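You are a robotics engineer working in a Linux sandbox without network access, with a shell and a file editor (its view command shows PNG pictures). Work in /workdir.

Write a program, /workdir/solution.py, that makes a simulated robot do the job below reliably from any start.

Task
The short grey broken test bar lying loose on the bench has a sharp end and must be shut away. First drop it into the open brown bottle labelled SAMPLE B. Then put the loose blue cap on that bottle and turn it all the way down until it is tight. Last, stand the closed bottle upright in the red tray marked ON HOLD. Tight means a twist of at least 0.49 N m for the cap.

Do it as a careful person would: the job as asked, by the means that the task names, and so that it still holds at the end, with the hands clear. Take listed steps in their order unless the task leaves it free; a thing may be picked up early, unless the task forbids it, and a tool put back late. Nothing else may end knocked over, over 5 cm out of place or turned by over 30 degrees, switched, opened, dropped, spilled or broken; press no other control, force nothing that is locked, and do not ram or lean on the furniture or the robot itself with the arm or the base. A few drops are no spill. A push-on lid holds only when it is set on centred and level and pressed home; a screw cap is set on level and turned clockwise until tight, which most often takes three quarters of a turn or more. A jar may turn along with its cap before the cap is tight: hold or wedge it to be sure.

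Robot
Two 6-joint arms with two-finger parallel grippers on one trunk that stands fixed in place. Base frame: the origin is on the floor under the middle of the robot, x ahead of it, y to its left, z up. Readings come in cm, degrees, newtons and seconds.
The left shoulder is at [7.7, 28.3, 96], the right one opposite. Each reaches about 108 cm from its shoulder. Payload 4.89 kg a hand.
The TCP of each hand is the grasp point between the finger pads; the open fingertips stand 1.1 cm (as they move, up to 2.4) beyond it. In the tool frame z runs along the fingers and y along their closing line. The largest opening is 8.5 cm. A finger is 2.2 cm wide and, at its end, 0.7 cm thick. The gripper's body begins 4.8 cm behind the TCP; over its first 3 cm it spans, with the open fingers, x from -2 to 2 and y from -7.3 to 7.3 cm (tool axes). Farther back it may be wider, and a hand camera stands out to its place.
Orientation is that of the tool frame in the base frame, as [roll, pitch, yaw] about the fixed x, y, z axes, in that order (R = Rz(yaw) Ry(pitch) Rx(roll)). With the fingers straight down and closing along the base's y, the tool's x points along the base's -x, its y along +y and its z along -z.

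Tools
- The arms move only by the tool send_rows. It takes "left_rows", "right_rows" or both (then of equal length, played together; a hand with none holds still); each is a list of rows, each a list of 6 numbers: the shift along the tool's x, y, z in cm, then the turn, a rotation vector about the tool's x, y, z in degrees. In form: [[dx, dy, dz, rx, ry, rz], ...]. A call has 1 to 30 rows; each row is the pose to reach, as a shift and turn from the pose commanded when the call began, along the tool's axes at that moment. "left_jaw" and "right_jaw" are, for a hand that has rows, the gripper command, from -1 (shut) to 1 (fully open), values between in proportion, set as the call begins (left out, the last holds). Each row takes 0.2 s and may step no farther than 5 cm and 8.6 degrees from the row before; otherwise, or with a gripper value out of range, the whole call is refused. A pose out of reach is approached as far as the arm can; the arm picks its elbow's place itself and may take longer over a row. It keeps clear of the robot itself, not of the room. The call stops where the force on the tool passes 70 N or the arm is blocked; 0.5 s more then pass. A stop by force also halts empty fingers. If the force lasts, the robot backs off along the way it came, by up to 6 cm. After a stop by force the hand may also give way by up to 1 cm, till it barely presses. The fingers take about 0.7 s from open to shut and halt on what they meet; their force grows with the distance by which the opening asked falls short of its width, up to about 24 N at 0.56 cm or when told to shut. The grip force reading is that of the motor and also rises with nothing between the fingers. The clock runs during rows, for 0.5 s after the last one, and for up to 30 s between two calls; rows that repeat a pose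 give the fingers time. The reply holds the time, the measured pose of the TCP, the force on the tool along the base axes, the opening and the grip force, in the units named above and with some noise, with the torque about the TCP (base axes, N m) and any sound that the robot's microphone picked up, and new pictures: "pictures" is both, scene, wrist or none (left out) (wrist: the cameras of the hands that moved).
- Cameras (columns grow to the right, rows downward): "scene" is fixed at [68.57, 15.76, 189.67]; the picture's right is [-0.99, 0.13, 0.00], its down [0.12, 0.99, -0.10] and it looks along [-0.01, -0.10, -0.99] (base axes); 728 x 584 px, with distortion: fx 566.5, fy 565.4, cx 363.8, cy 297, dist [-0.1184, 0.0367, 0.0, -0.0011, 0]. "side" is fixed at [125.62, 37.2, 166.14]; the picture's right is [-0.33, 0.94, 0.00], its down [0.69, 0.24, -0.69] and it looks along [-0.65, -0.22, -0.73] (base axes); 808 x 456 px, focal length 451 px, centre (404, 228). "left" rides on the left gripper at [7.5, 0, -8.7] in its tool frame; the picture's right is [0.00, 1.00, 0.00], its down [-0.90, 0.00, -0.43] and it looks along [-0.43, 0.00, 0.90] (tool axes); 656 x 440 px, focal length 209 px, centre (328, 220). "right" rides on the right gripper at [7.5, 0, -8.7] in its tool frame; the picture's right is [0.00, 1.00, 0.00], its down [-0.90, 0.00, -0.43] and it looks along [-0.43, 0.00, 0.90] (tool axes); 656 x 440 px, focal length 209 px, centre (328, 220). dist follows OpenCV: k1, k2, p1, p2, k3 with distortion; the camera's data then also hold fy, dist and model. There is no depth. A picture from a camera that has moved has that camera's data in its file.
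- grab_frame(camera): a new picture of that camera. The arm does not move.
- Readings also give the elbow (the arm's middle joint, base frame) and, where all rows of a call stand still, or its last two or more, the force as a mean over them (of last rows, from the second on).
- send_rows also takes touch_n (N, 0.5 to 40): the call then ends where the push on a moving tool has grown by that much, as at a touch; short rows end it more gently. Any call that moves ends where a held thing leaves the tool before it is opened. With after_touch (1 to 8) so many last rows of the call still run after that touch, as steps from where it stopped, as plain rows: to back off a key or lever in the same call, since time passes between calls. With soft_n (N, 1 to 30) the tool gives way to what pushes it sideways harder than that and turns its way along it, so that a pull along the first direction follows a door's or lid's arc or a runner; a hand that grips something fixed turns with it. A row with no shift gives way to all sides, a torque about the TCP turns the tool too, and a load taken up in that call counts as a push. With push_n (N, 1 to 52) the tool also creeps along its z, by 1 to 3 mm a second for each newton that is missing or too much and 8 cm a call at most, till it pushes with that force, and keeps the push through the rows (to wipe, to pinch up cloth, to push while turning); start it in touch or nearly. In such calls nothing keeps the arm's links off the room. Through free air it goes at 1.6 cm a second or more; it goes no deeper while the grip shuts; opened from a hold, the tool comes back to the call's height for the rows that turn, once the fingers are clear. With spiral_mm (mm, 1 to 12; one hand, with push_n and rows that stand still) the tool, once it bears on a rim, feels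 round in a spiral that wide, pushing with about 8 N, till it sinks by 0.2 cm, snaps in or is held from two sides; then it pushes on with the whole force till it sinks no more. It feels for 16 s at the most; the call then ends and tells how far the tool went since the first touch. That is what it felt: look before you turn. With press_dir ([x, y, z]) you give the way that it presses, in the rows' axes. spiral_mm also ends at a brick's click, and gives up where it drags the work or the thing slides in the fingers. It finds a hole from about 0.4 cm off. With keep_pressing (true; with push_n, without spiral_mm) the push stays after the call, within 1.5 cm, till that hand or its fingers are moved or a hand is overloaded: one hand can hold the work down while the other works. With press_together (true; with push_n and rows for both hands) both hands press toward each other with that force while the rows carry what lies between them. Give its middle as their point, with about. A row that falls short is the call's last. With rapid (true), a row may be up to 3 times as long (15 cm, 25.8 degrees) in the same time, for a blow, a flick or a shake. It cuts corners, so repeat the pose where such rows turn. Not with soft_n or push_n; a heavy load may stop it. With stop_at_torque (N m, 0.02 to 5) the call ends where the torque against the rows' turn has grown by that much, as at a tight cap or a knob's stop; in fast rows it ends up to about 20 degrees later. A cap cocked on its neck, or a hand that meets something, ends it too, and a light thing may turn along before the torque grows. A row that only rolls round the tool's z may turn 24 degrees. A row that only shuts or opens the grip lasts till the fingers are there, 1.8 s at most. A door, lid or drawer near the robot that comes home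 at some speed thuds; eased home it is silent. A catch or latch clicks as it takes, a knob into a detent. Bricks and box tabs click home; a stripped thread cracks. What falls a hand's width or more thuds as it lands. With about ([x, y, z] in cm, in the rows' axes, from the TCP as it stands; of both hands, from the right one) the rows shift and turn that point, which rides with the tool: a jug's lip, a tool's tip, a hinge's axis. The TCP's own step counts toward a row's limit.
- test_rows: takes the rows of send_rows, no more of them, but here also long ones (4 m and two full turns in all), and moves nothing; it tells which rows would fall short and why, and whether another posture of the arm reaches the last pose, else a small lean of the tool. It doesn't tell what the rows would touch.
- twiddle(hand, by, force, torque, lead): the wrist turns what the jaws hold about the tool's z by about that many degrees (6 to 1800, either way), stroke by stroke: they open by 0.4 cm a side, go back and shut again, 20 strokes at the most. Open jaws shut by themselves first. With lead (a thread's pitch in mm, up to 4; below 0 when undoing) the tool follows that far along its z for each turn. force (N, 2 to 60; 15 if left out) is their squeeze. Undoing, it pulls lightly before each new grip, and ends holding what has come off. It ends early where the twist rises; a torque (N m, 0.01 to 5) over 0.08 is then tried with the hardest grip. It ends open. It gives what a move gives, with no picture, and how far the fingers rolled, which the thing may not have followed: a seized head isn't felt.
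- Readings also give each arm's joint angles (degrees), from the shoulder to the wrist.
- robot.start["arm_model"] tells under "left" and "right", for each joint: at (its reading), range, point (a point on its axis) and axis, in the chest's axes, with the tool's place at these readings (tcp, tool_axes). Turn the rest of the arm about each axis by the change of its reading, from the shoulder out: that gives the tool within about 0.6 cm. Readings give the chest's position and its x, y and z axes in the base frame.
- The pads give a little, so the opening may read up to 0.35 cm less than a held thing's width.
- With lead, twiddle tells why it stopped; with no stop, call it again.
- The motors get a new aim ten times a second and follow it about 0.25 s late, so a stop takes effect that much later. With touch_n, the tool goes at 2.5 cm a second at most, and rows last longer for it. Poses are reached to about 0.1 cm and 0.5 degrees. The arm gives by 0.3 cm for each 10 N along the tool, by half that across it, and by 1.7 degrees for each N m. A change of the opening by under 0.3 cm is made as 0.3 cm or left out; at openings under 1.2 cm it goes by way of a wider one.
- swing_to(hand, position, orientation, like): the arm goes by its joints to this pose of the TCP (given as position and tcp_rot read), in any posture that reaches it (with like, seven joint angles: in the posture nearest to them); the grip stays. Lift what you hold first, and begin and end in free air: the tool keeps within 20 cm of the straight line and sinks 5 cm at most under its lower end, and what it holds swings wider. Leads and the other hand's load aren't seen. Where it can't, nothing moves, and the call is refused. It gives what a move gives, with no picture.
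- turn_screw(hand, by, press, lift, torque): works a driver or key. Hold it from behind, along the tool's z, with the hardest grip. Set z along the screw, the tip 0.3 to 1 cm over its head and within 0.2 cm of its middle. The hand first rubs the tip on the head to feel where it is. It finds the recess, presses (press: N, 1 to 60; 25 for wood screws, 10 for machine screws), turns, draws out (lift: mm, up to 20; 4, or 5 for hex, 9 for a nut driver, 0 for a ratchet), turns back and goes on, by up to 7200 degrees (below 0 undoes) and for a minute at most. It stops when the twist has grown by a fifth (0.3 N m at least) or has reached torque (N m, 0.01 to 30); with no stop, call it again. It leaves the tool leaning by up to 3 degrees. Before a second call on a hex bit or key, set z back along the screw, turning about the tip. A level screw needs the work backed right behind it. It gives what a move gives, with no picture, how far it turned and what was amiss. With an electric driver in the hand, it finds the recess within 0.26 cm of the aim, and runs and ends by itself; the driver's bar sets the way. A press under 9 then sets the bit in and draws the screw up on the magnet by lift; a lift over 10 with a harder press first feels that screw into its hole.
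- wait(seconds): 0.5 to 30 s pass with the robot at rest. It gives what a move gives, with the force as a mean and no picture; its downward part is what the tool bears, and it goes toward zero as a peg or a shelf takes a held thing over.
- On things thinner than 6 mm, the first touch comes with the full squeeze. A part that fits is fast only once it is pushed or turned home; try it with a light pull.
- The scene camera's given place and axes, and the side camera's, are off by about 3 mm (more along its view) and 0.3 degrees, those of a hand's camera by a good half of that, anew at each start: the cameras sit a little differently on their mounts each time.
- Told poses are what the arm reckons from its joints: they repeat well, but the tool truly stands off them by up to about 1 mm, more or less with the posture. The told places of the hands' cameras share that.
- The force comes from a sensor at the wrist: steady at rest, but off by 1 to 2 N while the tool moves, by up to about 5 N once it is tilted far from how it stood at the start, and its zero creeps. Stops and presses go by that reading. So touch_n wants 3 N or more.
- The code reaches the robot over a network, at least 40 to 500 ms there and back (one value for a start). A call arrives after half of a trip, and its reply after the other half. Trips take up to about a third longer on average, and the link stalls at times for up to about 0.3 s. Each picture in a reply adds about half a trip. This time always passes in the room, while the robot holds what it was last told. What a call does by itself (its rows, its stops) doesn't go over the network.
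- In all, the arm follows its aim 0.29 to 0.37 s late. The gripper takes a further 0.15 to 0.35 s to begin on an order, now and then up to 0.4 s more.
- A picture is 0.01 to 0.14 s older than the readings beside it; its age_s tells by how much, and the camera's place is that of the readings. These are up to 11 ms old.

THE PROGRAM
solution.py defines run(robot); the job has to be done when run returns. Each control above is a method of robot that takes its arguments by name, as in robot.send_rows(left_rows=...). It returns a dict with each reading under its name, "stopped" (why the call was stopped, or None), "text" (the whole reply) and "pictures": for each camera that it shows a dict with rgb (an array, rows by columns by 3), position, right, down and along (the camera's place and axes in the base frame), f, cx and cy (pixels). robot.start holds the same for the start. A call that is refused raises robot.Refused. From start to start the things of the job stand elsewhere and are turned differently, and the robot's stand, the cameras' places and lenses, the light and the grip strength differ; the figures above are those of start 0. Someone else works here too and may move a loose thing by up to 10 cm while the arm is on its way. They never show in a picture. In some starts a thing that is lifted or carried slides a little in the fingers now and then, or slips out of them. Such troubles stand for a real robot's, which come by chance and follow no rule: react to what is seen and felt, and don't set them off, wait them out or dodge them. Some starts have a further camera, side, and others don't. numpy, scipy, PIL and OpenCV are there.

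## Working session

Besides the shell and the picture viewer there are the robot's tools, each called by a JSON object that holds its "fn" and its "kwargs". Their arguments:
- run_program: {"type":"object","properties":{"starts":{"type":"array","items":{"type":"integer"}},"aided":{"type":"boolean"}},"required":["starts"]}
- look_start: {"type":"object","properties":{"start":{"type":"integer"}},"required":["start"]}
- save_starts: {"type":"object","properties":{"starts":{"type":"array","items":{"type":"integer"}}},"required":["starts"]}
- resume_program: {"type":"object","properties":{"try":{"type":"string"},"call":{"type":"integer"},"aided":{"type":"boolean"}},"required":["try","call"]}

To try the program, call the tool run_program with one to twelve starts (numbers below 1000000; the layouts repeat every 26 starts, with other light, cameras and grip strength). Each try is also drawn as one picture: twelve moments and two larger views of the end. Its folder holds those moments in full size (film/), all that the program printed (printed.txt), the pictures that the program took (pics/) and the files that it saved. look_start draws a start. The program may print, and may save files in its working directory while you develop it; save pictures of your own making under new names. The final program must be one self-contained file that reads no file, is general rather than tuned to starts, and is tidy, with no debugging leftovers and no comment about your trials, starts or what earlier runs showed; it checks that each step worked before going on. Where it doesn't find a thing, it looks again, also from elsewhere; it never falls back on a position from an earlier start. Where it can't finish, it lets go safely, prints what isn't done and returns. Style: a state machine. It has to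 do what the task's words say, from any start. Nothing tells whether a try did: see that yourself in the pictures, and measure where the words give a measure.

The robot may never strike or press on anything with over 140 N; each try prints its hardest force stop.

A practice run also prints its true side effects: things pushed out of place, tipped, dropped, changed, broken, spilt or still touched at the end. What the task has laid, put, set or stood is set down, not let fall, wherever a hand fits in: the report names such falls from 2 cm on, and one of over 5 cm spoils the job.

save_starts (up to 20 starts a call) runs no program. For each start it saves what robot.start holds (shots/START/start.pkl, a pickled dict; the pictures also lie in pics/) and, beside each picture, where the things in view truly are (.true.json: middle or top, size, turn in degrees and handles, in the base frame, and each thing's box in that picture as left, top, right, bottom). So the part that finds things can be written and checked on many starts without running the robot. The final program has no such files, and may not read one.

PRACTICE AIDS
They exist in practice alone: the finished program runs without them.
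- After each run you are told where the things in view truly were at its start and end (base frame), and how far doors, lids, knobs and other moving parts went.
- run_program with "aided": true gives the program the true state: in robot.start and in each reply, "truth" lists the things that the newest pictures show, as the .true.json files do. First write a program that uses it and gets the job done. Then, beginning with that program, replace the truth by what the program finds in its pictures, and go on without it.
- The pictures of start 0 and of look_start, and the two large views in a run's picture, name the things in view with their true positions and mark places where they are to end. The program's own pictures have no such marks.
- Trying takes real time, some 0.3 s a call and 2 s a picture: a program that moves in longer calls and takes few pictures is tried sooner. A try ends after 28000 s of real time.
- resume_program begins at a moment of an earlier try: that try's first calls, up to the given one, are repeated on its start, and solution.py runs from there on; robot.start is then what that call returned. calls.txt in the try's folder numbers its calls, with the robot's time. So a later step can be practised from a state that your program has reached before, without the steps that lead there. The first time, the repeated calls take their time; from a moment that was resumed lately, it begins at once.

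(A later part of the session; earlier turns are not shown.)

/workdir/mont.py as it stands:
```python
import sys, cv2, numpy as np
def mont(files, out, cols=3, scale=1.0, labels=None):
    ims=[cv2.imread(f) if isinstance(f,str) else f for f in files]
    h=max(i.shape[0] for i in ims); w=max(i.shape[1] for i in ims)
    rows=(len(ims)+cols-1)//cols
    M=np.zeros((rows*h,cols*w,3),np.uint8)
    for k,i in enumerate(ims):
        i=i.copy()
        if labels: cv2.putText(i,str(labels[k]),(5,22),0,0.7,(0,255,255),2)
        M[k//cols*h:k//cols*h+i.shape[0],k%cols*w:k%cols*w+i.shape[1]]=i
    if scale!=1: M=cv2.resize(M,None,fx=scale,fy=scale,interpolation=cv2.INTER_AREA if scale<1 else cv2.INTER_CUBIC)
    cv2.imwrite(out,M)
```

View /workdir/v/m0.png

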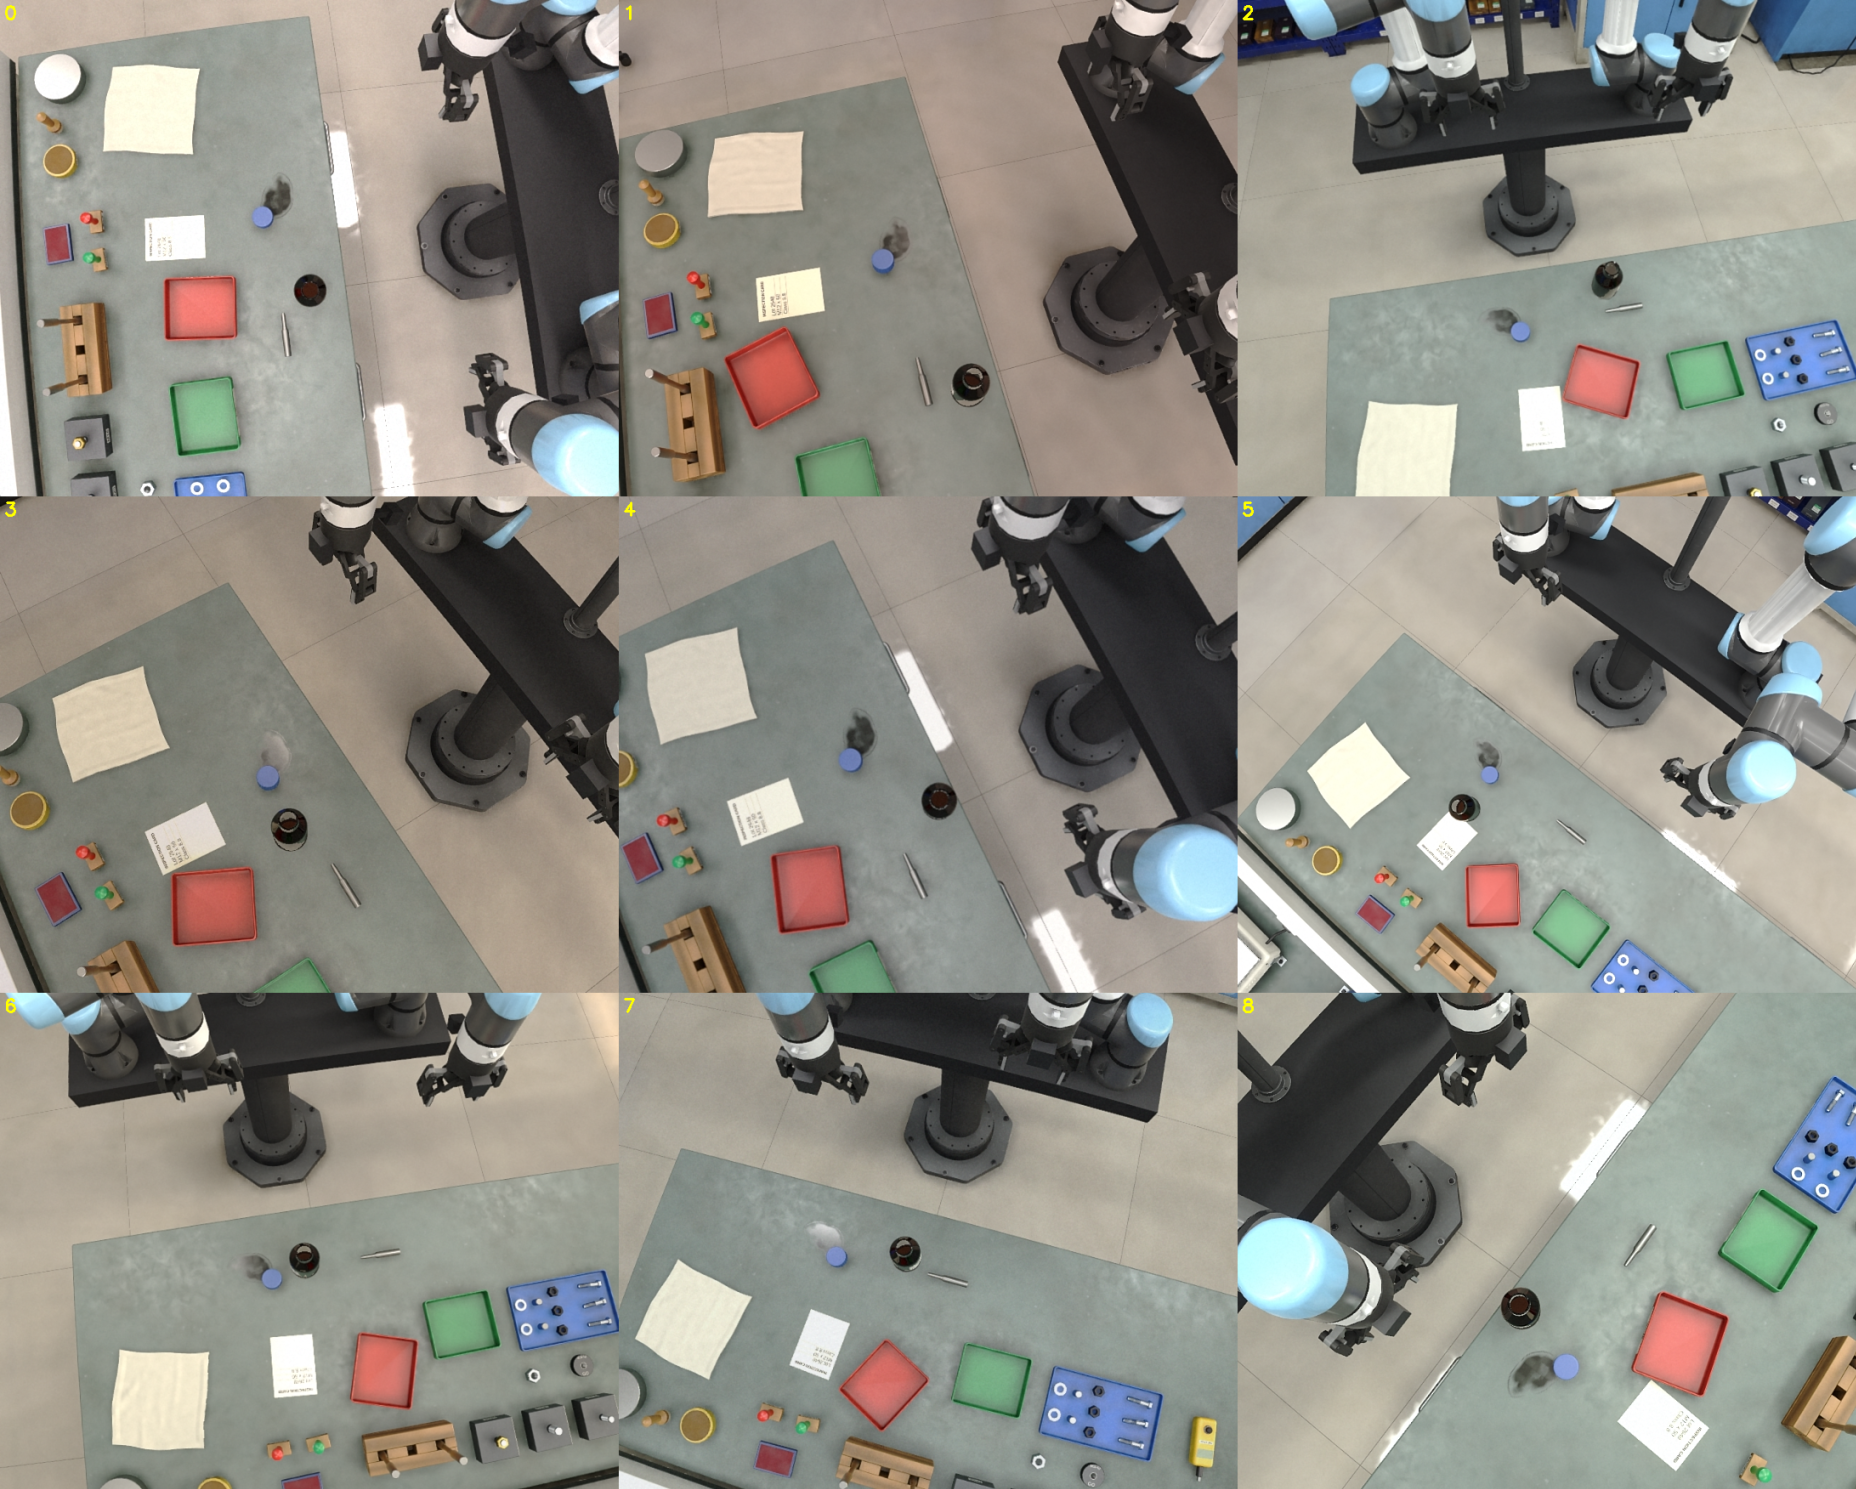

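View /workdir/v/m1.png

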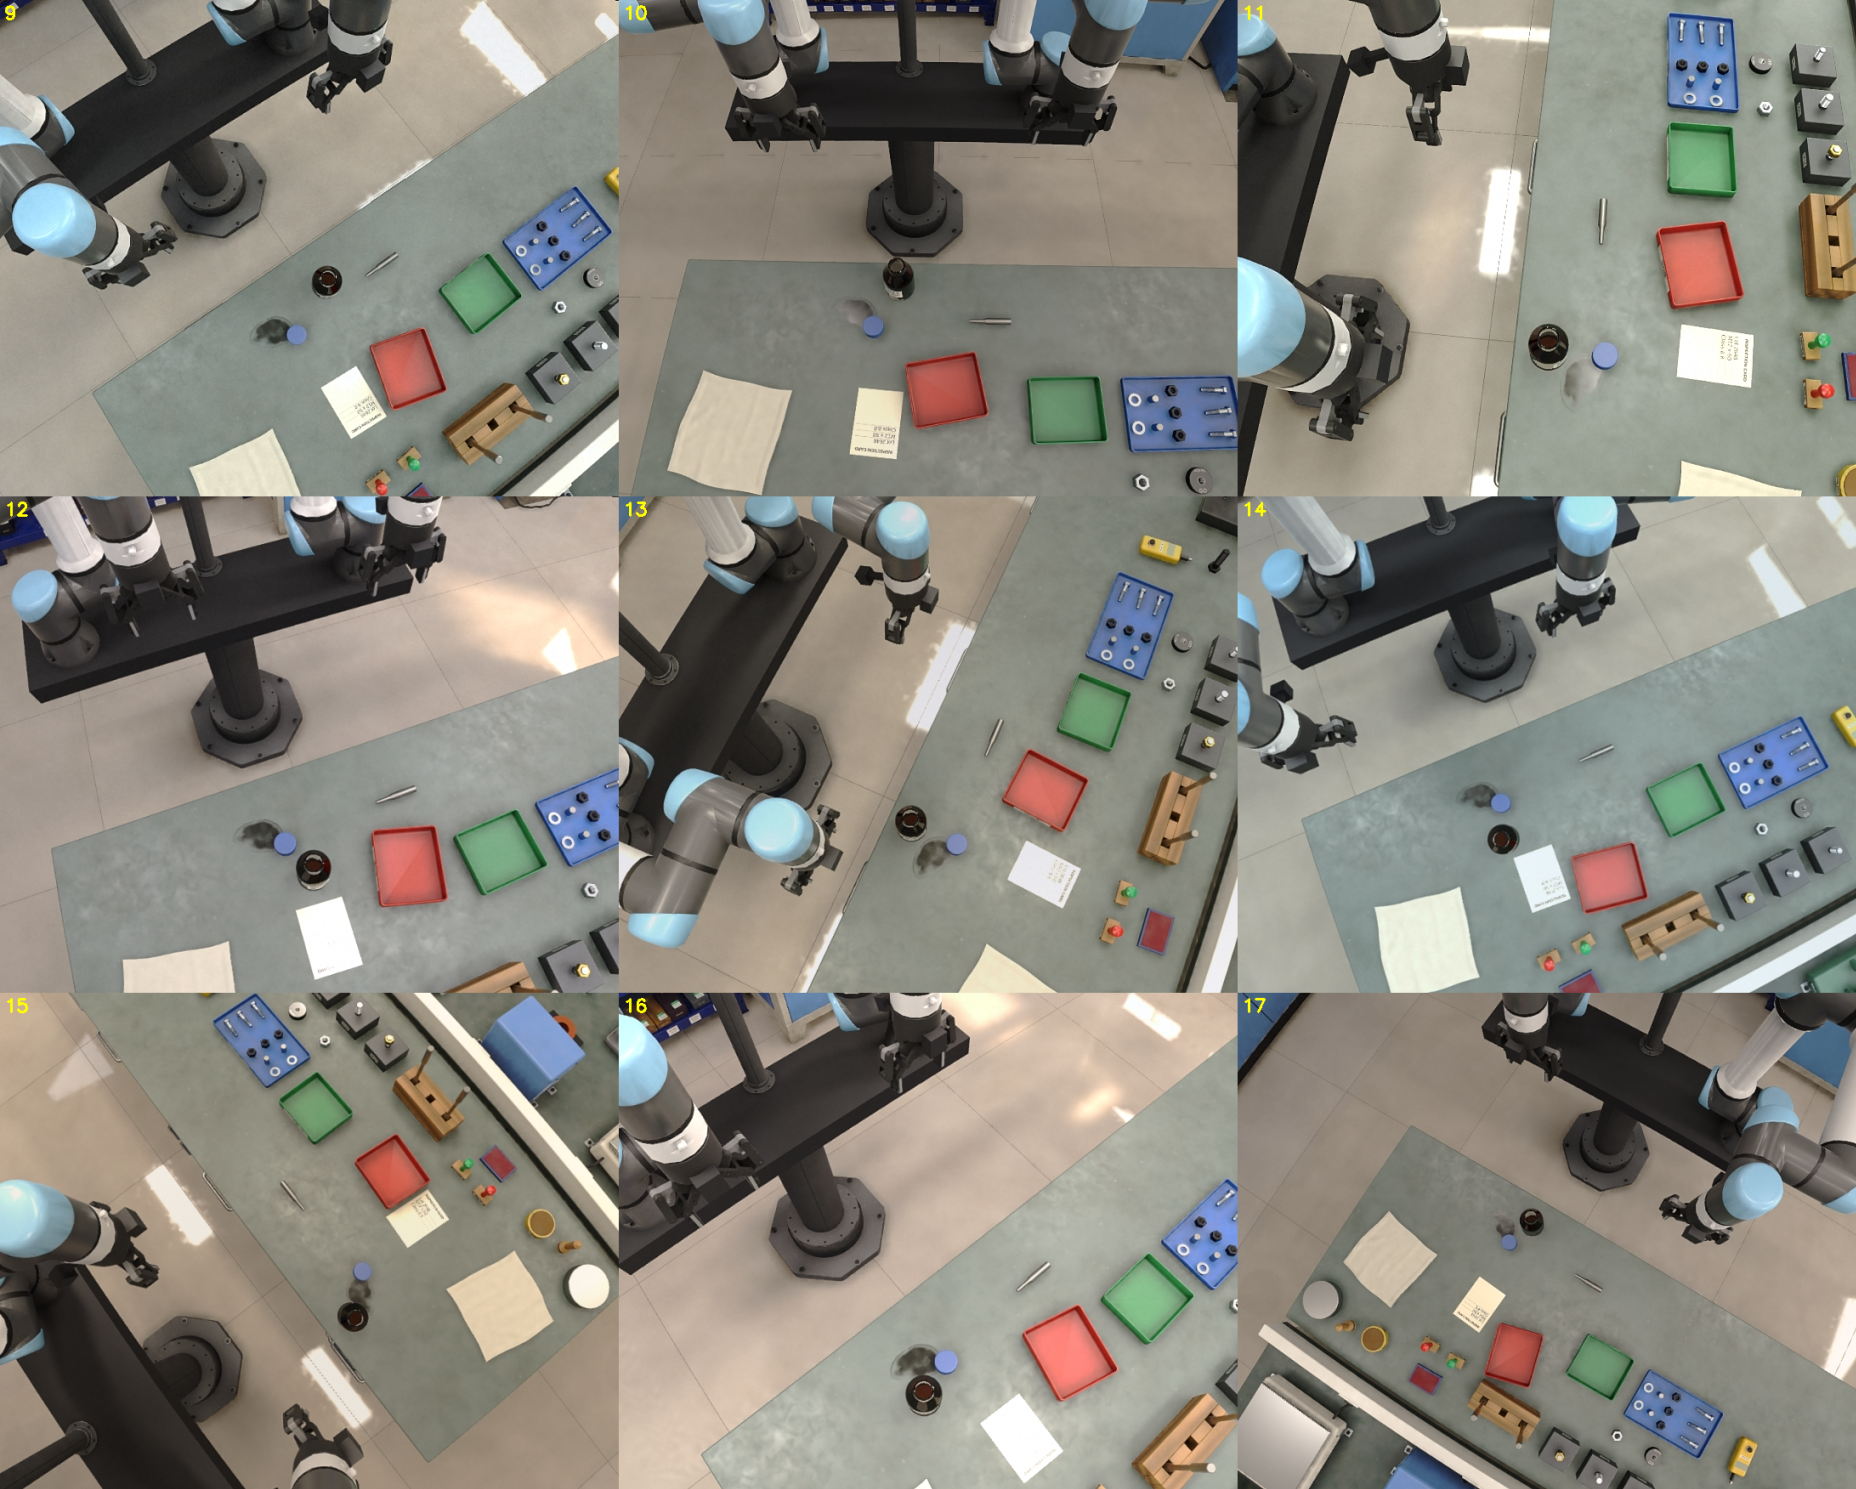

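View /workdir/v/m2.png

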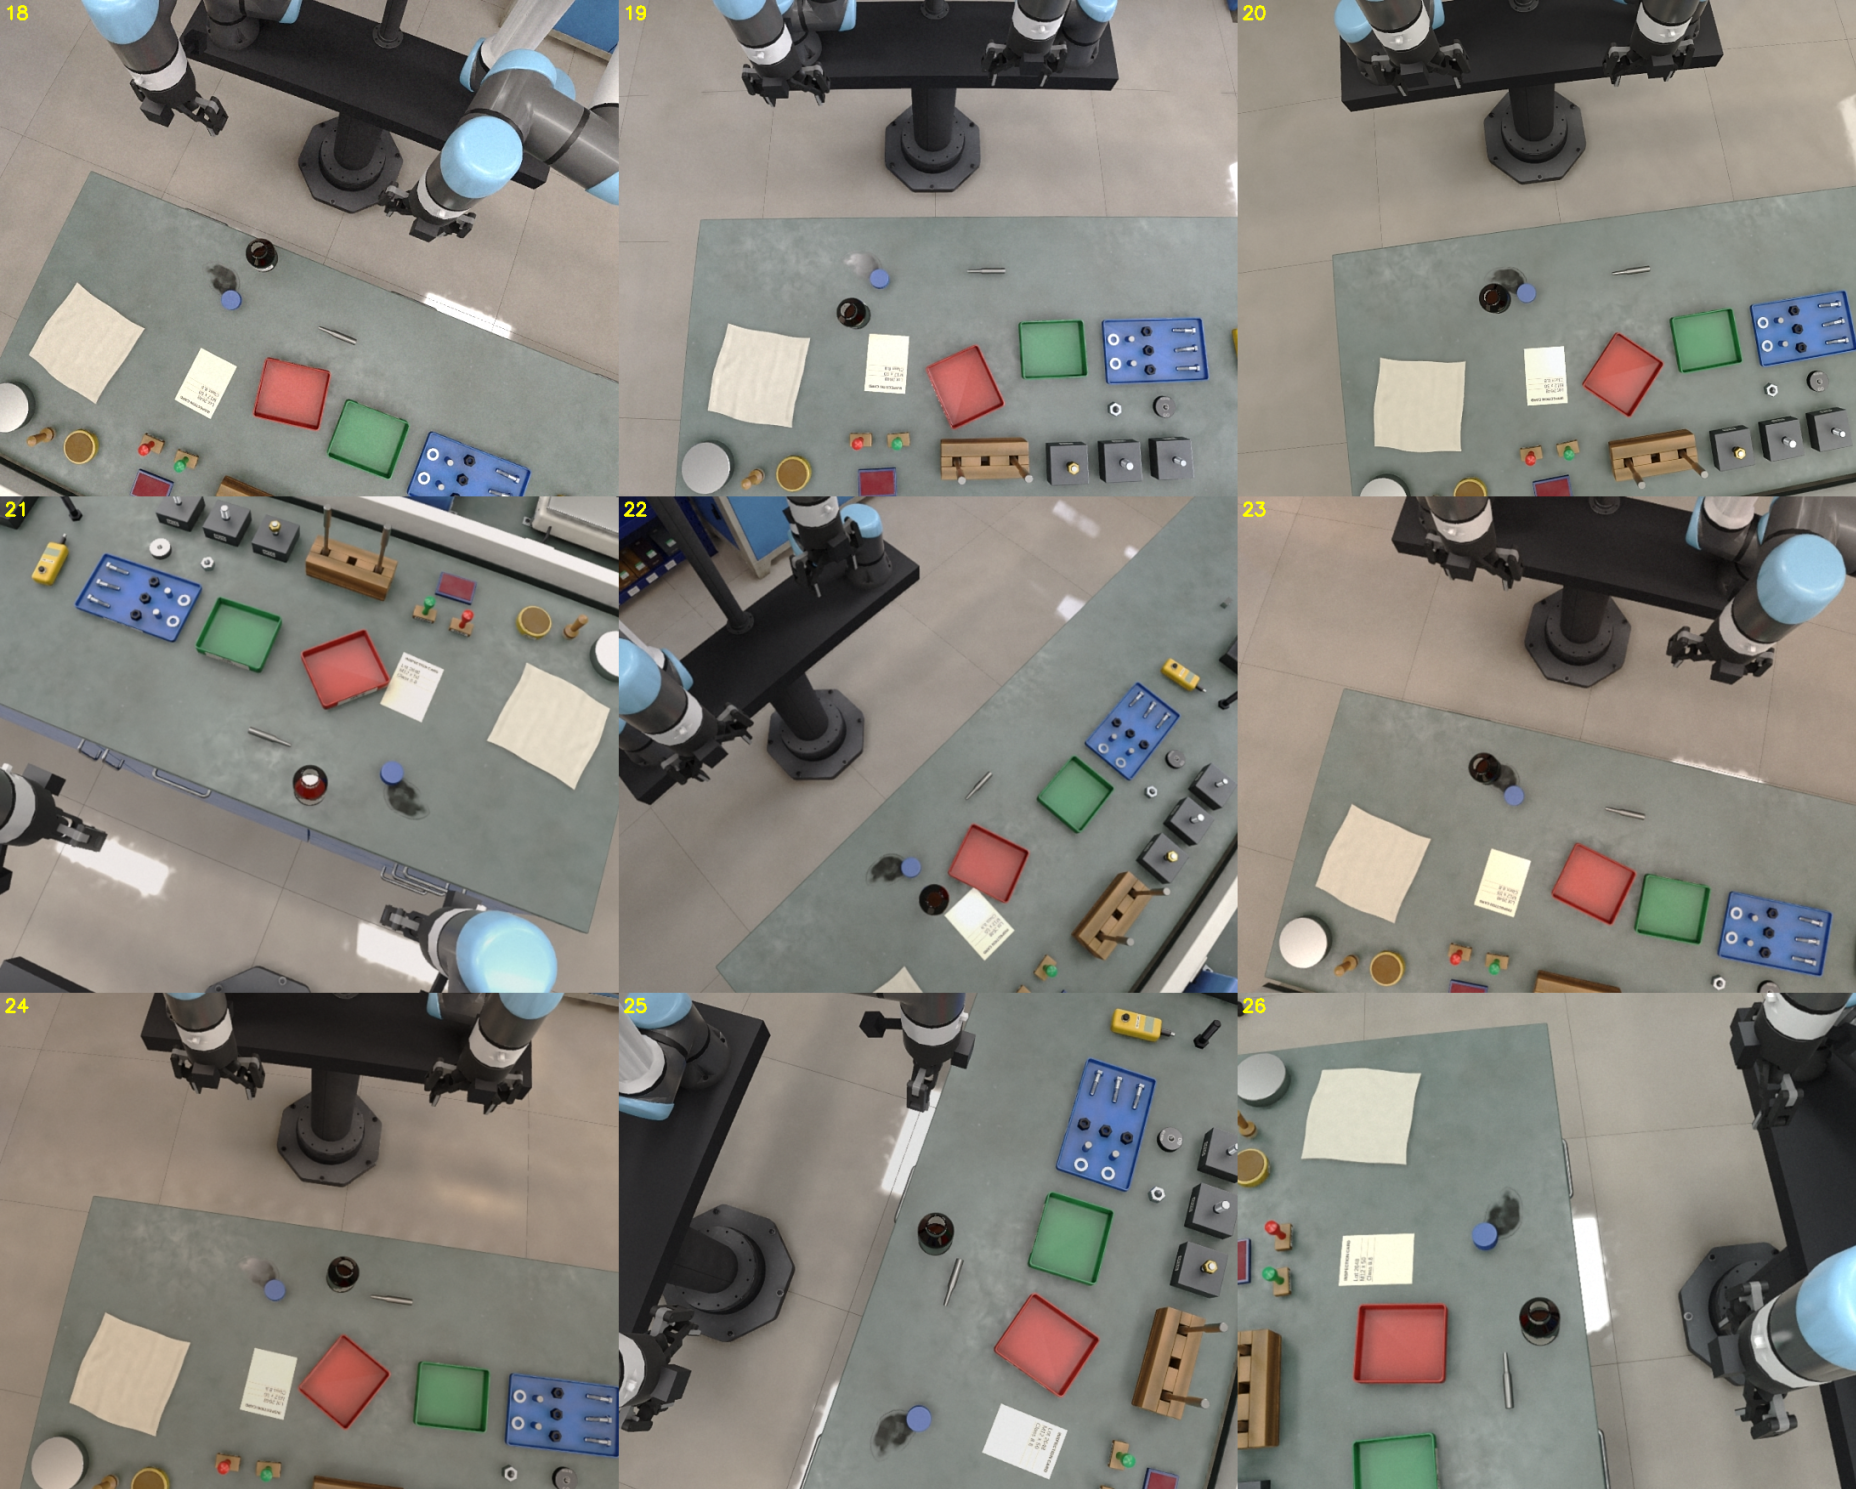

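```bash
cd /workdir; python3 -c "
from mont import *
import json
ims=[];lab=[]
for s in range(0,12):
  for cam in ['scene','side','right','left']:
    t={t['name']:t for t in json.load(open(f'shots/{s}/pics/000_{cam}.true.json'))['things']}
    im=cv2.imread(f'shots/{s}/pics/000_{cam}.png')
    if 'lab bottle' in t:
        b=t['lab bottle']['box']; cx=(b[0]+b[2])//2; cy=(b[1]+b[3])//2
        im=cv2.copyMakeBorder(im,50,50,50,50,0)
        c=im[cy+10:cy+90,cx+10:cx+90]
        ims.append(cv2.resize(c,None,fx=3,fy=3,interpolation=cv2.INTER_CUBIC)); lab.append(f'{s}{cam}')
mont(ims,'v/b.png',8,1,lab)
"
```

```text
(no output)
```

View /workdir/v/b.png

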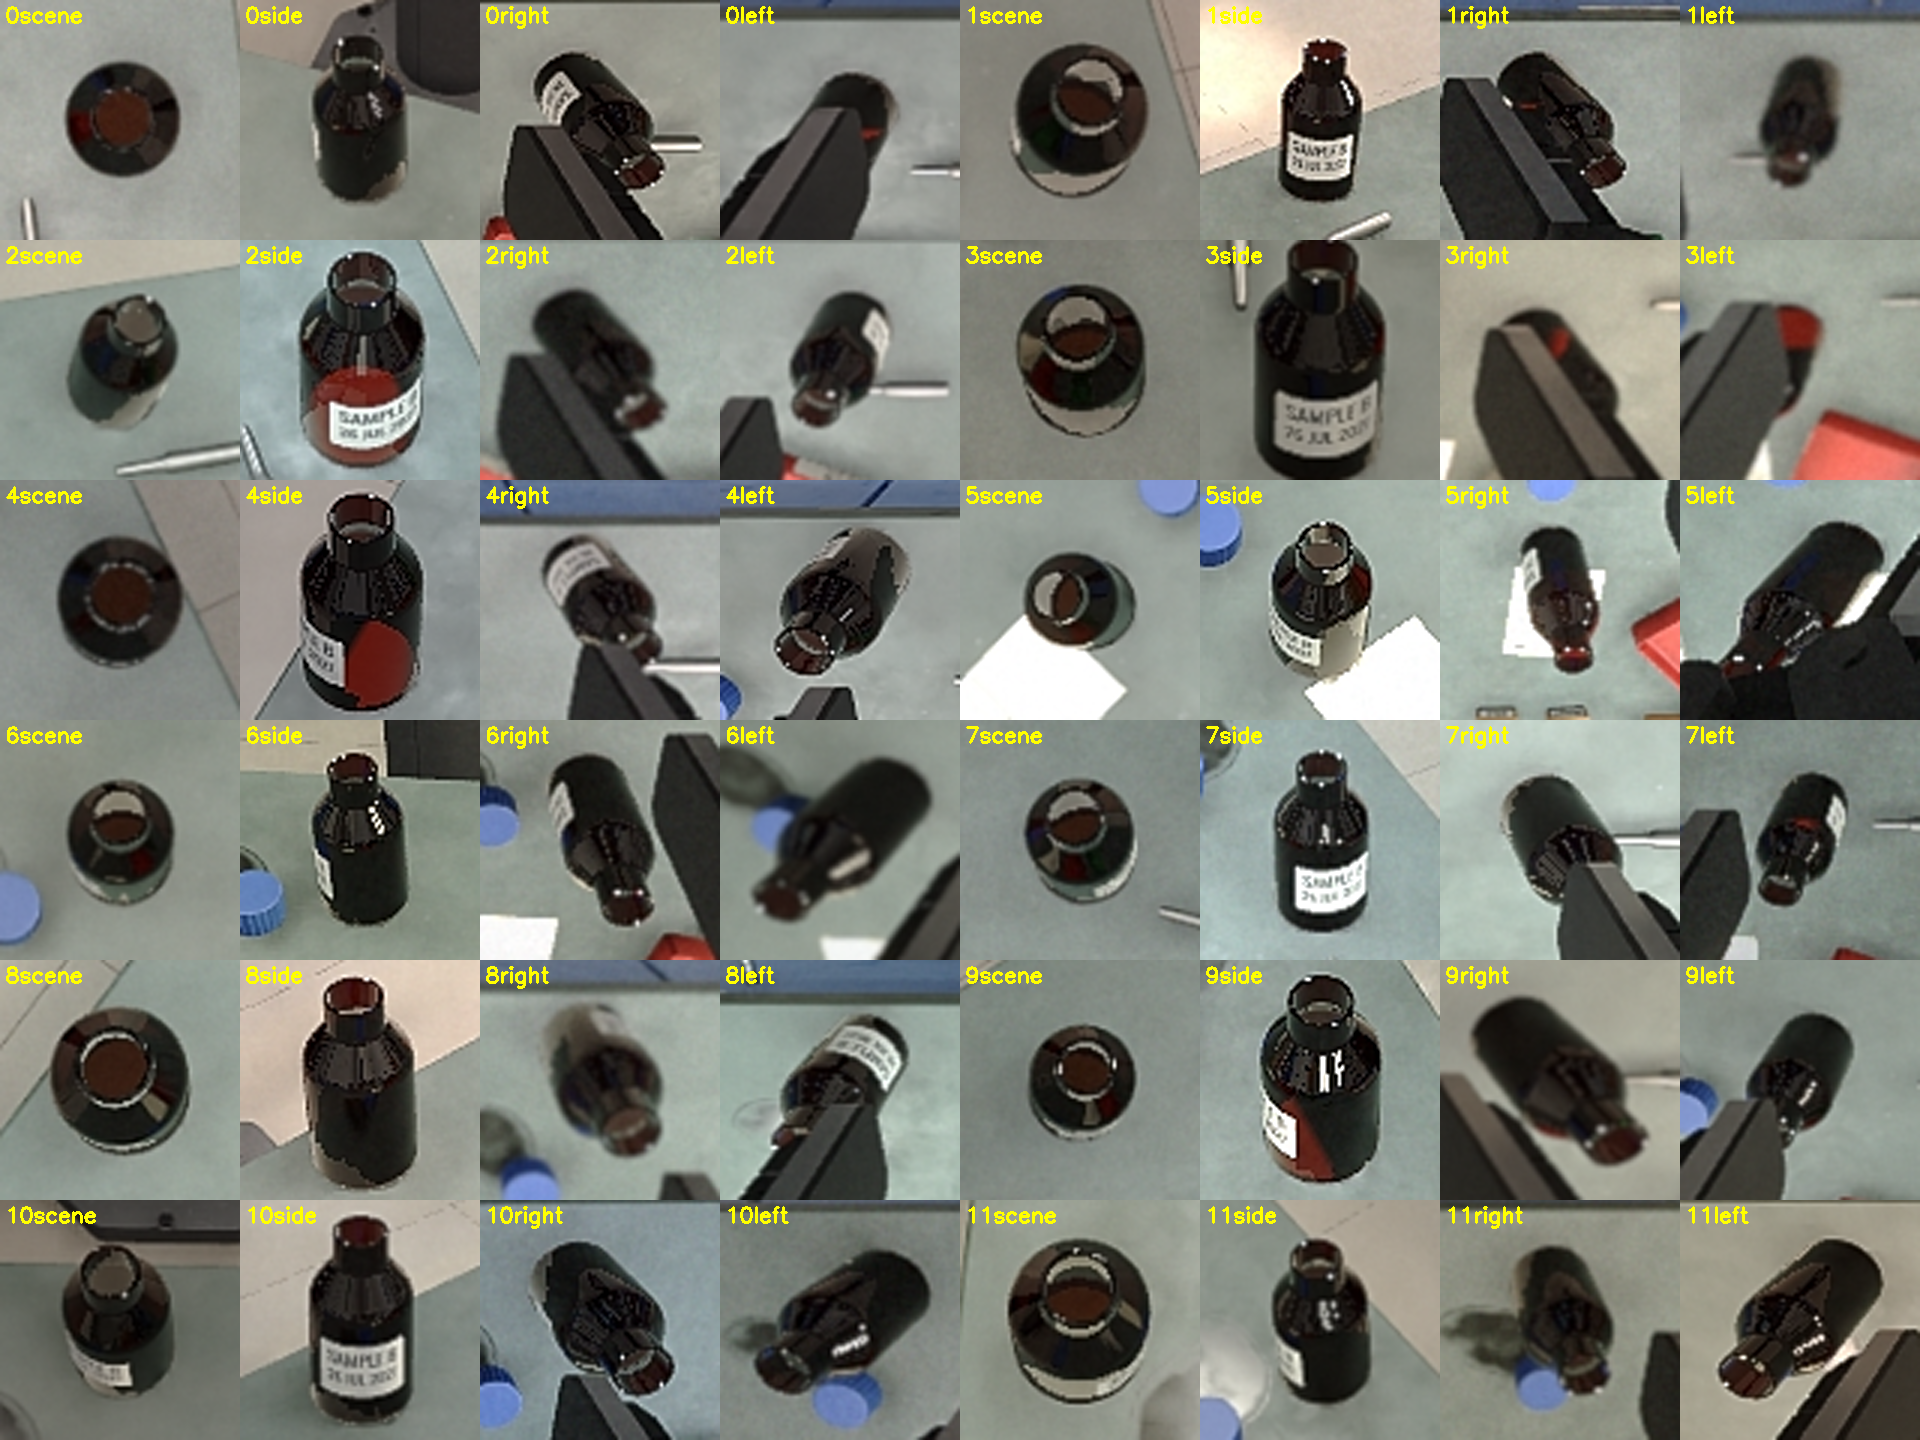

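```bash
cd /workdir; mkdir -p dev; cat > dev/base.py <<'E'
import numpy as np, pickle, cv2
from scipy.spatial.transform import Rotation as Rot
np.set_printoptions(precision=2, suppress=True, linewidth=160)
def tool(az, tilt, roll=0):
    """fingers lean by tilt from straight down toward azimuth az; roll about tool z"""
    return (Rot.from_euler('z',az,degrees=True)*Rot.from_euler('y',180-tilt,degrees=True)*Rot.from_euler('z',roll,degrees=True)).as_matrix()
class R:
    def __init__(s, robot):
        s.r=robot; s.last=robot.start; s.log=[]; s.n=0
    def keep(s, tag, rep):
        s.last={**s.last, **rep}; s.log.append((tag,rep)); return rep
    def pose(s,h):
        return np.array(s.last[h+'_position'],float), Rot.from_euler('xyz',s.last[h+'_tcp_rot'],degrees=True).as_matrix()
    def show(s,h,tag=''):
        l=s.last
        print(tag,h,'t',l['clock'],l[h+'_position'],l[h+'_tcp_rot'],'F',l[h+'_contact_force'],'M',l[h+'_moment'],'w',l[h+'_gripper_width'],l[h+'_gripper_force'],'q',l[h+'_joint angles'],l['stopped'])
    def move(s,h,p,Rm=None,step=3.0,turn=7.0,tag='',hold=1,**kw):
        p0,R0=s.pose(h)
        Rm=R0 if Rm is None else Rm
        rv=Rot.from_matrix(R0.T@Rm).as_rotvec(degrees=True); d=R0.T@(np.array(p,float)-p0)
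        n=max(1,int(np.ceil(max(np.linalg.norm(d)/step,np.linalg.norm(rv)/turn))))
        if n>29:
            s.move(h,p0+(np.array(p)-p0)/2,R0@Rot.from_rotvec(rv/2,degrees=True).as_matrix(),step,turn,tag,0,**{k:v for k,v in kw.items() if k!='pictures'})
            if s.last['stopped']: return s.last
            return s.move(h,p,Rm,step,turn,tag,hold,**kw)
        rows=[list(np.r_[d,rv]*min(1,(k+1)/n)) for k in range(n+hold)]
        if 'jaw' in kw: kw[h+'_jaw']=kw.pop('jaw')
        rep=s.keep(tag,s.r.send_rows(**{h+'_rows':rows},**kw)); s.show(h,tag); return rep
    def jaw(s,h,w,n=5,tag='jaw'):
        rep=s.keep(tag,s.r.send_rows(**{h+'_rows':[[0]*6]*n,h+'_jaw':float(np.clip(w/4.25-1,-1,1))})); s.show(h,tag); return rep
    def snap(s,cam,tag=''):
        return s.keep(tag,s.r.grab_frame(camera=cam))
    def save(s):
        pickle.dump([('start',s.r.start)]+s.log,open('log.pkl','wb'))
E
cat dev/base.py > solution.py; cat >> solution.py <<'E'
def run(robot):
    r=R(robot)
    print(robot.start.get('truth'))
    try:
        T={t['name']:t for t in robot.start['truth']} if isinstance(robot.start['truth'],list) else None
        b=np.array(T['lab bottle']['centre'])
        rep=r.move('right',[b[0]-5,b[1]-4,104],tool(30,0),pictures='wrist',tag='b1'); print(rep['text']); print(rep.keys())
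        r.move('right',[b[0],b[1],98],tool(30,0),pictures='wrist',tag='b2')
        r.move('right',[b[0]+3,b[1]+2,98],tool(30,0),pictures='wrist',tag='b3')
        r.move('right',[b[0]-3,b[1]-3,104],tool(30,0),tag='b3')
        r.move('right',[77,-5,95],tool(30,0),pictures='wrist',tag='c1')
        r.move('right',[77,-5,86],tool(30,0),pictures='wrist',tag='c2')
        r.move('right',[68,-8,95],tool(90,60),pictures='wrist',tag='b4')
        r.move('right',[68,0,91],tool(90,60),pictures='wrist',tag='b5')
        r.move('right',[68,-8,110],tool(90,60),tag='b5')
        r.move('left',[68,13,115],tool(0,0),tag='l')
        r.move('right',[68,-8,125],tool(90,60),pictures='wrist',tag='g1')
        r.move('left',[68,13,115],tool(-90,0),tag='l')
        r.snap('right','g2')
        r.jaw('left',4.7)
        r.snap('right','g3')
        r.jaw('left',1.5)
        r.snap('right','g4')
        r.snap('left','g5')
        r.move('left',[75,22,100],tool(-90,0),tag='bar',pictures='wrist')
        r.move('left',[75,22,86],tool(-90,0),tag='bar2',pictures='wrist')
        r.move('left',[75,22,100],tool(-90,0),tag='bar')
    finally:
        r.save()
E
```

```text
(no output)
```

{"fn": "run_program", "kwargs": {"starts": [0], "aided": true}}

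```text
start 0: the program ran to its end; ended at 41 s after 21 calls; force stops 0; side effects: none; picture: runs/003_start0/film.png
truly, at the start (base frame, cm): pulled bar half middle [75.0, 22.1, 80.8], turned 90.0 degrees; lab bottle middle [68.3, 13.1, 86.8], turned -1.0 degrees; red hold tray middle [93.3, 13.9, 81.5], turned -5.0 degrees
truly, at the end (base frame, cm): pulled bar half middle [75.0, 22.1, 80.8], turned 90.0 degrees; lab bottle middle [68.3, 13.1, 86.8], turned -1.0 degrees; red hold tray middle [93.3, 13.9, 81.5], turned -5.0 degrees; green accepted tray middle [95.0, 38.0, 81.5], turned -89.0 degrees; cap middle [77.0, -5.0, 81.3], turned 90.0 degrees; inspection card middle [98.0, -3.0, 80.0], turned -94.0 degrees; flat washer middle [93.0, 54.2, 80.5], turned 90.0 degrees; ground dowel pin middle [93.0, 58.0, 81.6], turned 90.0 degrees; flat washer middle [99.0, 54.2, 80.5], turned 90.0 degrees
truly, parts that move: third gauging bench drawer slides from 0 (shut) to 380 (open) mm: 0 at the start, 0 to 0 on the way, 0 at the end; fourth gauging bench top drawer slides from 0 (shut) to 380 (open) mm: 0 at the start, 0 to 0 on the way, 0 at the end; fourth gauging bench middle drawer slides from 0 (shut) to 380 (open) mm: 0 at the start, 0 to 0 on the way, 0 at the end
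3, -1.1] M [0.04, 0.04, -0.01] w 8.5 0.0 q [32.2, 50.7, 0.0, 40.3, 90.9, 90.0, 2.3] None
b3 right t 6.4 [71.32, 15.08, 98.05] [180.0, 0.0, -150.1] F [-0.3, 0.1, -0.6] M [-0.02, -0.04, -0.01] w 8.5 0.1 q [32.3, 60.1, 0.0, 22.4, 82.5, 90.0, 2.4] None
b3 right t 8.2 [65.26, 10.05, 104.01] [179.9, 0.1, -149.6] F [0.9, -0.2, 0.0] M [0.03, 0.14, -0.01] w 8.5 0.0 q [31.5, 42.1, 0.0, 46.9, 89.2, 89.9, 1.1] None
c1 right t 10.9 [77.04, -5.03, 94.98] [-179.9, 0.4, -150.1] F [0.2, 0.0, -1.3] M [0.0, 0.04, -0.01] w 8.5 0.1 q [17.9, 45.2, 0.0, 54.8, 100.4, 90.0, -12.0] None
c2 right t 12.6 [76.98, -5.03, 86.06] [-179.8, -0.3, -150.1] F [0.0, -0.1, -0.6] M [0.01, 0.0, 0.02] w 8.5 0.1 q [18.0, 49.2, 0.0, 60.8, 109.8, 90.3, -12.0] None
b4 right t 16.0 [67.98, -8.03, 94.98] [179.7, 60.1, -90.2] F [-0.3, -2.2, -2.1] M [0.41, -0.06, -0.08] w 8.5 0.0 q [-0.4, 31.0, 0.0, 98.9, 129.0, 29.9, -90.9] None
b5 right t 17.6 [67.96, 0.03, 91.02] [179.7, 60.0, -90.2] F [-0.9, -2.4, -1.6] M [0.36, -0.12, -0.15] w 8.5 0.1 q [6.9, 39.1, 0.0, 96.3, 147.0, 30.7, -76.4] None
b5 right t 20.1 [67.94, -8.06, 110.04] [-179.9, 60.1, -90.1] F [-0.5, -2.5, -2.1] M [0.44, -0.09, -0.1] w 8.5 0.0 q [-0.4, 20.7, 0.0, 89.5, 109.8, 29.9, -90.6] None
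l left t 23.2 [67.97, 12.99, 114.93] [179.9, -0.1, 180.0] F [-0.4, 0.6, 0.1] M [-0.09, -0.06, -0.01] w 8.5 0.1 q [13.8, 25.4, 0.0, 57.7, 83.0, 90.1, 13.8] None
g1 right t 25.2 [68.0, -8.01, 124.94] [-179.9, 60.1, -90.0] F [-0.5, -2.0, -2.4] M [0.43, -0.08, -0.1] w 8.5 0.1 q [-0.4, 17.4, 0.0, 71.9, 88.8, 29.9, -90.5] None
l left t 28.8 [68.02, 13.01, 115.03] [-179.8, 0.0, 89.9] F [-0.1, 0.2, -0.4] M [-0.01, 0.0, 0.01] w 8.5 0.1 q [13.7, 25.5, 0.0, 57.3, 82.7, 89.9, -76.4] None
jaw left t 31.4 [68.02, 13.02, 115.03] [-179.8, 0.0, 89.9] F [-0.1, 0.3, -0.2] M [-0.03, 0.0, 0.01] w 4.72 0.0 q [13.7, 25.5, 0.0, 57.3, 82.7, 89.9, -76.3] None
jaw left t 33.8 [68.02, 13.01, 115.03] [-179.8, 0.0, 89.9] F [0.1, 0.2, -0.2] M [-0.02, 0.03, 0.01] w 1.5 0.1 q [13.7, 25.5, 0.0, 57.3, 82.7, 89.9, -76.3] None
bar left t 36.5 [75.06, 22.03, 100.01] [179.9, 0.2, 89.9] F [-0.2, 0.1, 0.1] M [-0.01, -0.03, 0.0] w 1.5 0.1 q [5.3, 31.5, 0.0, 70.4, 102.0, 89.8, -84.7] None
bar2 left t 38.6 [74.98, 22.04, 86.05] [180.0, -0.4, 90.4] F [-0.1, 0.4, 0.6] M [-0.06, 0.0, 0.01] w 1.5 0.1 q [5.5, 38.3, 0.0, 80.8, 119.1, 90.4, -84.1] None
bar left t 40.6 [75.0, 22.05, 100.01] [179.9, 0.2, 89.9] F [-0.1, 0.3, -0.5] M [-0.03, -0.02, 0.0] w 1.5 0.1 q [5.3, 31.4, 0.0, 70.5, 102.0, 89.8, -84.7] None
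```

```bash
cd /workdir; ls runs/003_start0 runs/003_start0/pics; head -c 3500 runs/003_start0/printed.txt; cat runs/003_start0/calls.txt | head; python3 -c "
from mont import *
import glob
fs=sorted(glob.glob('runs/003_start0/pics/*.png'))
fs=[f for f in fs if '/000_' not in f]
mont(fs[:9],'v/a.png',3,1,[f[-13:] for f in fs])
mont(fs[7:],'v/b.png',3,1,[f[-13:] for f in fs[7:]])
"
```

```text
runs/003_start0:
calls.txt
film
film.png
log.pkl
pics
printed.txt
solution.py

runs/003_start0/pics:
000_left.json
000_left.png
000_right.json
000_right.png
000_scene.json
000_scene.png
000_side.json
000_side.png
001_right.json
001_right.png
002_right.json
002_right.png
003_right.json
003_right.png
006_right.json
006_right.png
007_right.json
007_right.png
009_right.json
009_right.png
010_right.json
010_right.png
015_right.json
015_right.png
018_right.json
018_right.png
020_right.json
020_right.png
022_right.json
022_right.png
024_left.json
024_left.png
025_left.json
025_left.png
026_left.json
026_left.png
[{'name': 'pulled bar half', 'centre': [75.0, 22.1, 80.8], 'size': [1.5, 1.5, 9.9], 'yaw': 90.0, 'tilt': 90, 'foot_top_z': [80.0, 81.5]}, {'name': 'lab bottle', 'centre': [68.3, 13.1, 86.8], 'size': [7.0, 7.0, 13.6], 'yaw': -1.0, 'tilt': 0, 'foot_top_z': [80.0, 93.6]}, {'name': 'red hold tray', 'centre': [93.3, 13.9, 81.5], 'size': [16.0, 14.0, 3.0], 'yaw': -5.0, 'tilt': 0, 'foot_top_z': [80.0, 83.0]}]
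b1 right t 3.3 [63.31, 9.08, 103.93] [180.0, -0.1, -150.1] F [0.6, -0.5, -0.6] M [0.07, 0.09, 0.0] w 8.5 0.2 q [31.7, 38.5, 0.0, 53.2, 91.6, 90.0, 1.7] None
clock: 3.3
left_position: [45.03, 33.37, 118.03]
left_tcp_rot: [180.0, 0.0, -179.9]
left_contact_force: [0.1, 0.2, -0.1]
left_moment: [-0.03, 0.0, 0.0]
left_gripper_width: 8.5
left_gripper_force: 0.1
left_joint angles: [-7.1, -15.3, 0.0, 97.6, 82.3, 90.0, -7.1]
left_elbow: [-5.01, 39.89, 137.02]
right_position: [63.31, 9.08, 103.93]
right_tcp_rot: [180.0, -0.1, -150.1]
right_contact_force: [0.6, -0.5, -0.6]
right_moment: [0.07, 0.09, 0.0]
right_gripper_width: 8.5
right_gripper_force: 0.2
right_joint angles: [31.7, 38.5, 0.0, 53.2, 91.6, 90.0, 1.7]
right_elbow: [28.11, -27.49, 129.29]
right joints allow a turn about the tool's z of: [170.0, -170.0]
chest position: [0.01, -0.01, 96.01]
chest axes: [[1.0, 0.0001, 0.0], [-0.0001, 1.0, 0.0], [0.0, 0.0, 1.0]]
dict_keys(['stopped', 'text', 'clock', 'left_position', 'left_tcp_rot', 'left_contact_force', 'left_moment', 'left_gripper_width', 'left_gripper_force', 'left_joint angles', 'left_elbow', 'right_position', 'right_tcp_rot', 'right_contact_force', 'right_moment', 'right_gripper_width', 'right_gripper_force', 'right_joint angles', 'right_elbow', "right joints allow a turn about the tool's z of", 'chest position', 'chest axes', 'truth', 'pictures'])
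b2 right t 5.0 [68.25, 13.1, 98.01] [180.0, -0.1, -150.1] F [0.3, -0.3, -1.1] M [0.04, 0.04, -0.01] w 8.5 0.0 q [32.2, 50.7, 0.0, 40.3, 90.9, 90.0, 2.3] None
b3 right t 6.4 [71.32, 15.08, 98.05] [180.0, 0.0, -150.1] F [-0.3, 0.1, -0.6] M [-0.02, -0.04, -0.01] w 8.5 0.1 q [32.3, 60.1, 0.0, 22.4, 82.5, 90.0, 2.4] None
b3 right t 8.2 [65.26, 10.05, 104.01] [179.9, 0.1, -149.6] F [0.9, -0.2, 0.0] M [0.03, 0.14, -0.01] w 8.5 0.0 q [31.5, 42.1, 0.0, 46.9, 89.2, 89.9, 1.1] None
c1 right t 10.9 [77.04, -5.03, 94.98] [-179.9, 0.4, -150.1] F [0.2, 0.0, -1.3] M [0.0, 0.04, -0.01] w 8.5 0.1 q [17.9, 45.2, 0.0, 54.8, 100.4, 90.0, -12.0] None
c2 right t 12.6 [76.98, -5.03, 86.06] [-179.8, -0.3, -150.1] F [0.0, -0.1, -0.6] M [0.01, 0.0, 0.02] w 8.5 0.1 q [18.0, 49.2, 0.0, 60.8, 109.8, 90.3, -12.0] None
b4 right t 16.0 [67.98, -8.03, 94.98] [179.7, 60.1, -90.2] F [-0.3, -2.2, -2.1] M [0.41, -0.06, -0.08] w 8.5 0.0 q [-0.4, 31.0, 0.0, 98.9, 129.0, 29.9, -90.9] None
b5 right t 17.6 [67.96, 0.03, 91.02] [179.7, 60.0, -90.2] F [-0.9, -2.4, -1.6] M [0.36, -0.12, -0.15] w 8.5 0.1 q [6.9, 39.1, 0.0, 96.3, 147.0, 30.7, -76.4] None
b5 right t 20.1 [67.94, -8.06, 110.04] [-179.9, 60.1, -90.1] F [-0.5, -2.5, -2.1] M [0.44, -0.09, -0.1] w 8.5 0.0 q [-0.4, 20.7, 0.0, 89.5, 109.8, 29.9, -90.6] None
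l left t 23.2 [67.97, 12.99, 114.93] [179.9, -0.1, 180.0] F [-0.4, 0.6, 0.1] M [-0.09, -0.06, -0.01] w 8.5 0.1 q [13.8, 25.4, 0.0, 57.7, 83.0, 90.1, 13.8] None
g1 right t 25.2 [68.0, -8.01, 124.94] [-179.9, 60.1, -90.0] F [-0.5, -2.0, -2.4] M [0.43, -0.08, -0.1] w 8.5 0.1 q [-0.4, 17.4, 0.0, 71.9, 88.8, 29.9, -90.5] None
l left t 28.8 [68.02, 13.01, 115.03] [-179.8, 0.0, 89.9] F [-0.1, 0.2, -0.4] M [-0.01, 0.0, 0.01] w 8.5 0.1 q 1 3.3 s send_rows
2 5.0 s send_rows
3 6.4 s send_rows
4 8.2 s send_rows
5 10.9 s send_rows
6 12.6 s send_rows
7 16.0 s send_rows
8 17.6 s send_rows
9 20.1 s send_rows
10 23.2 s send_rows
```

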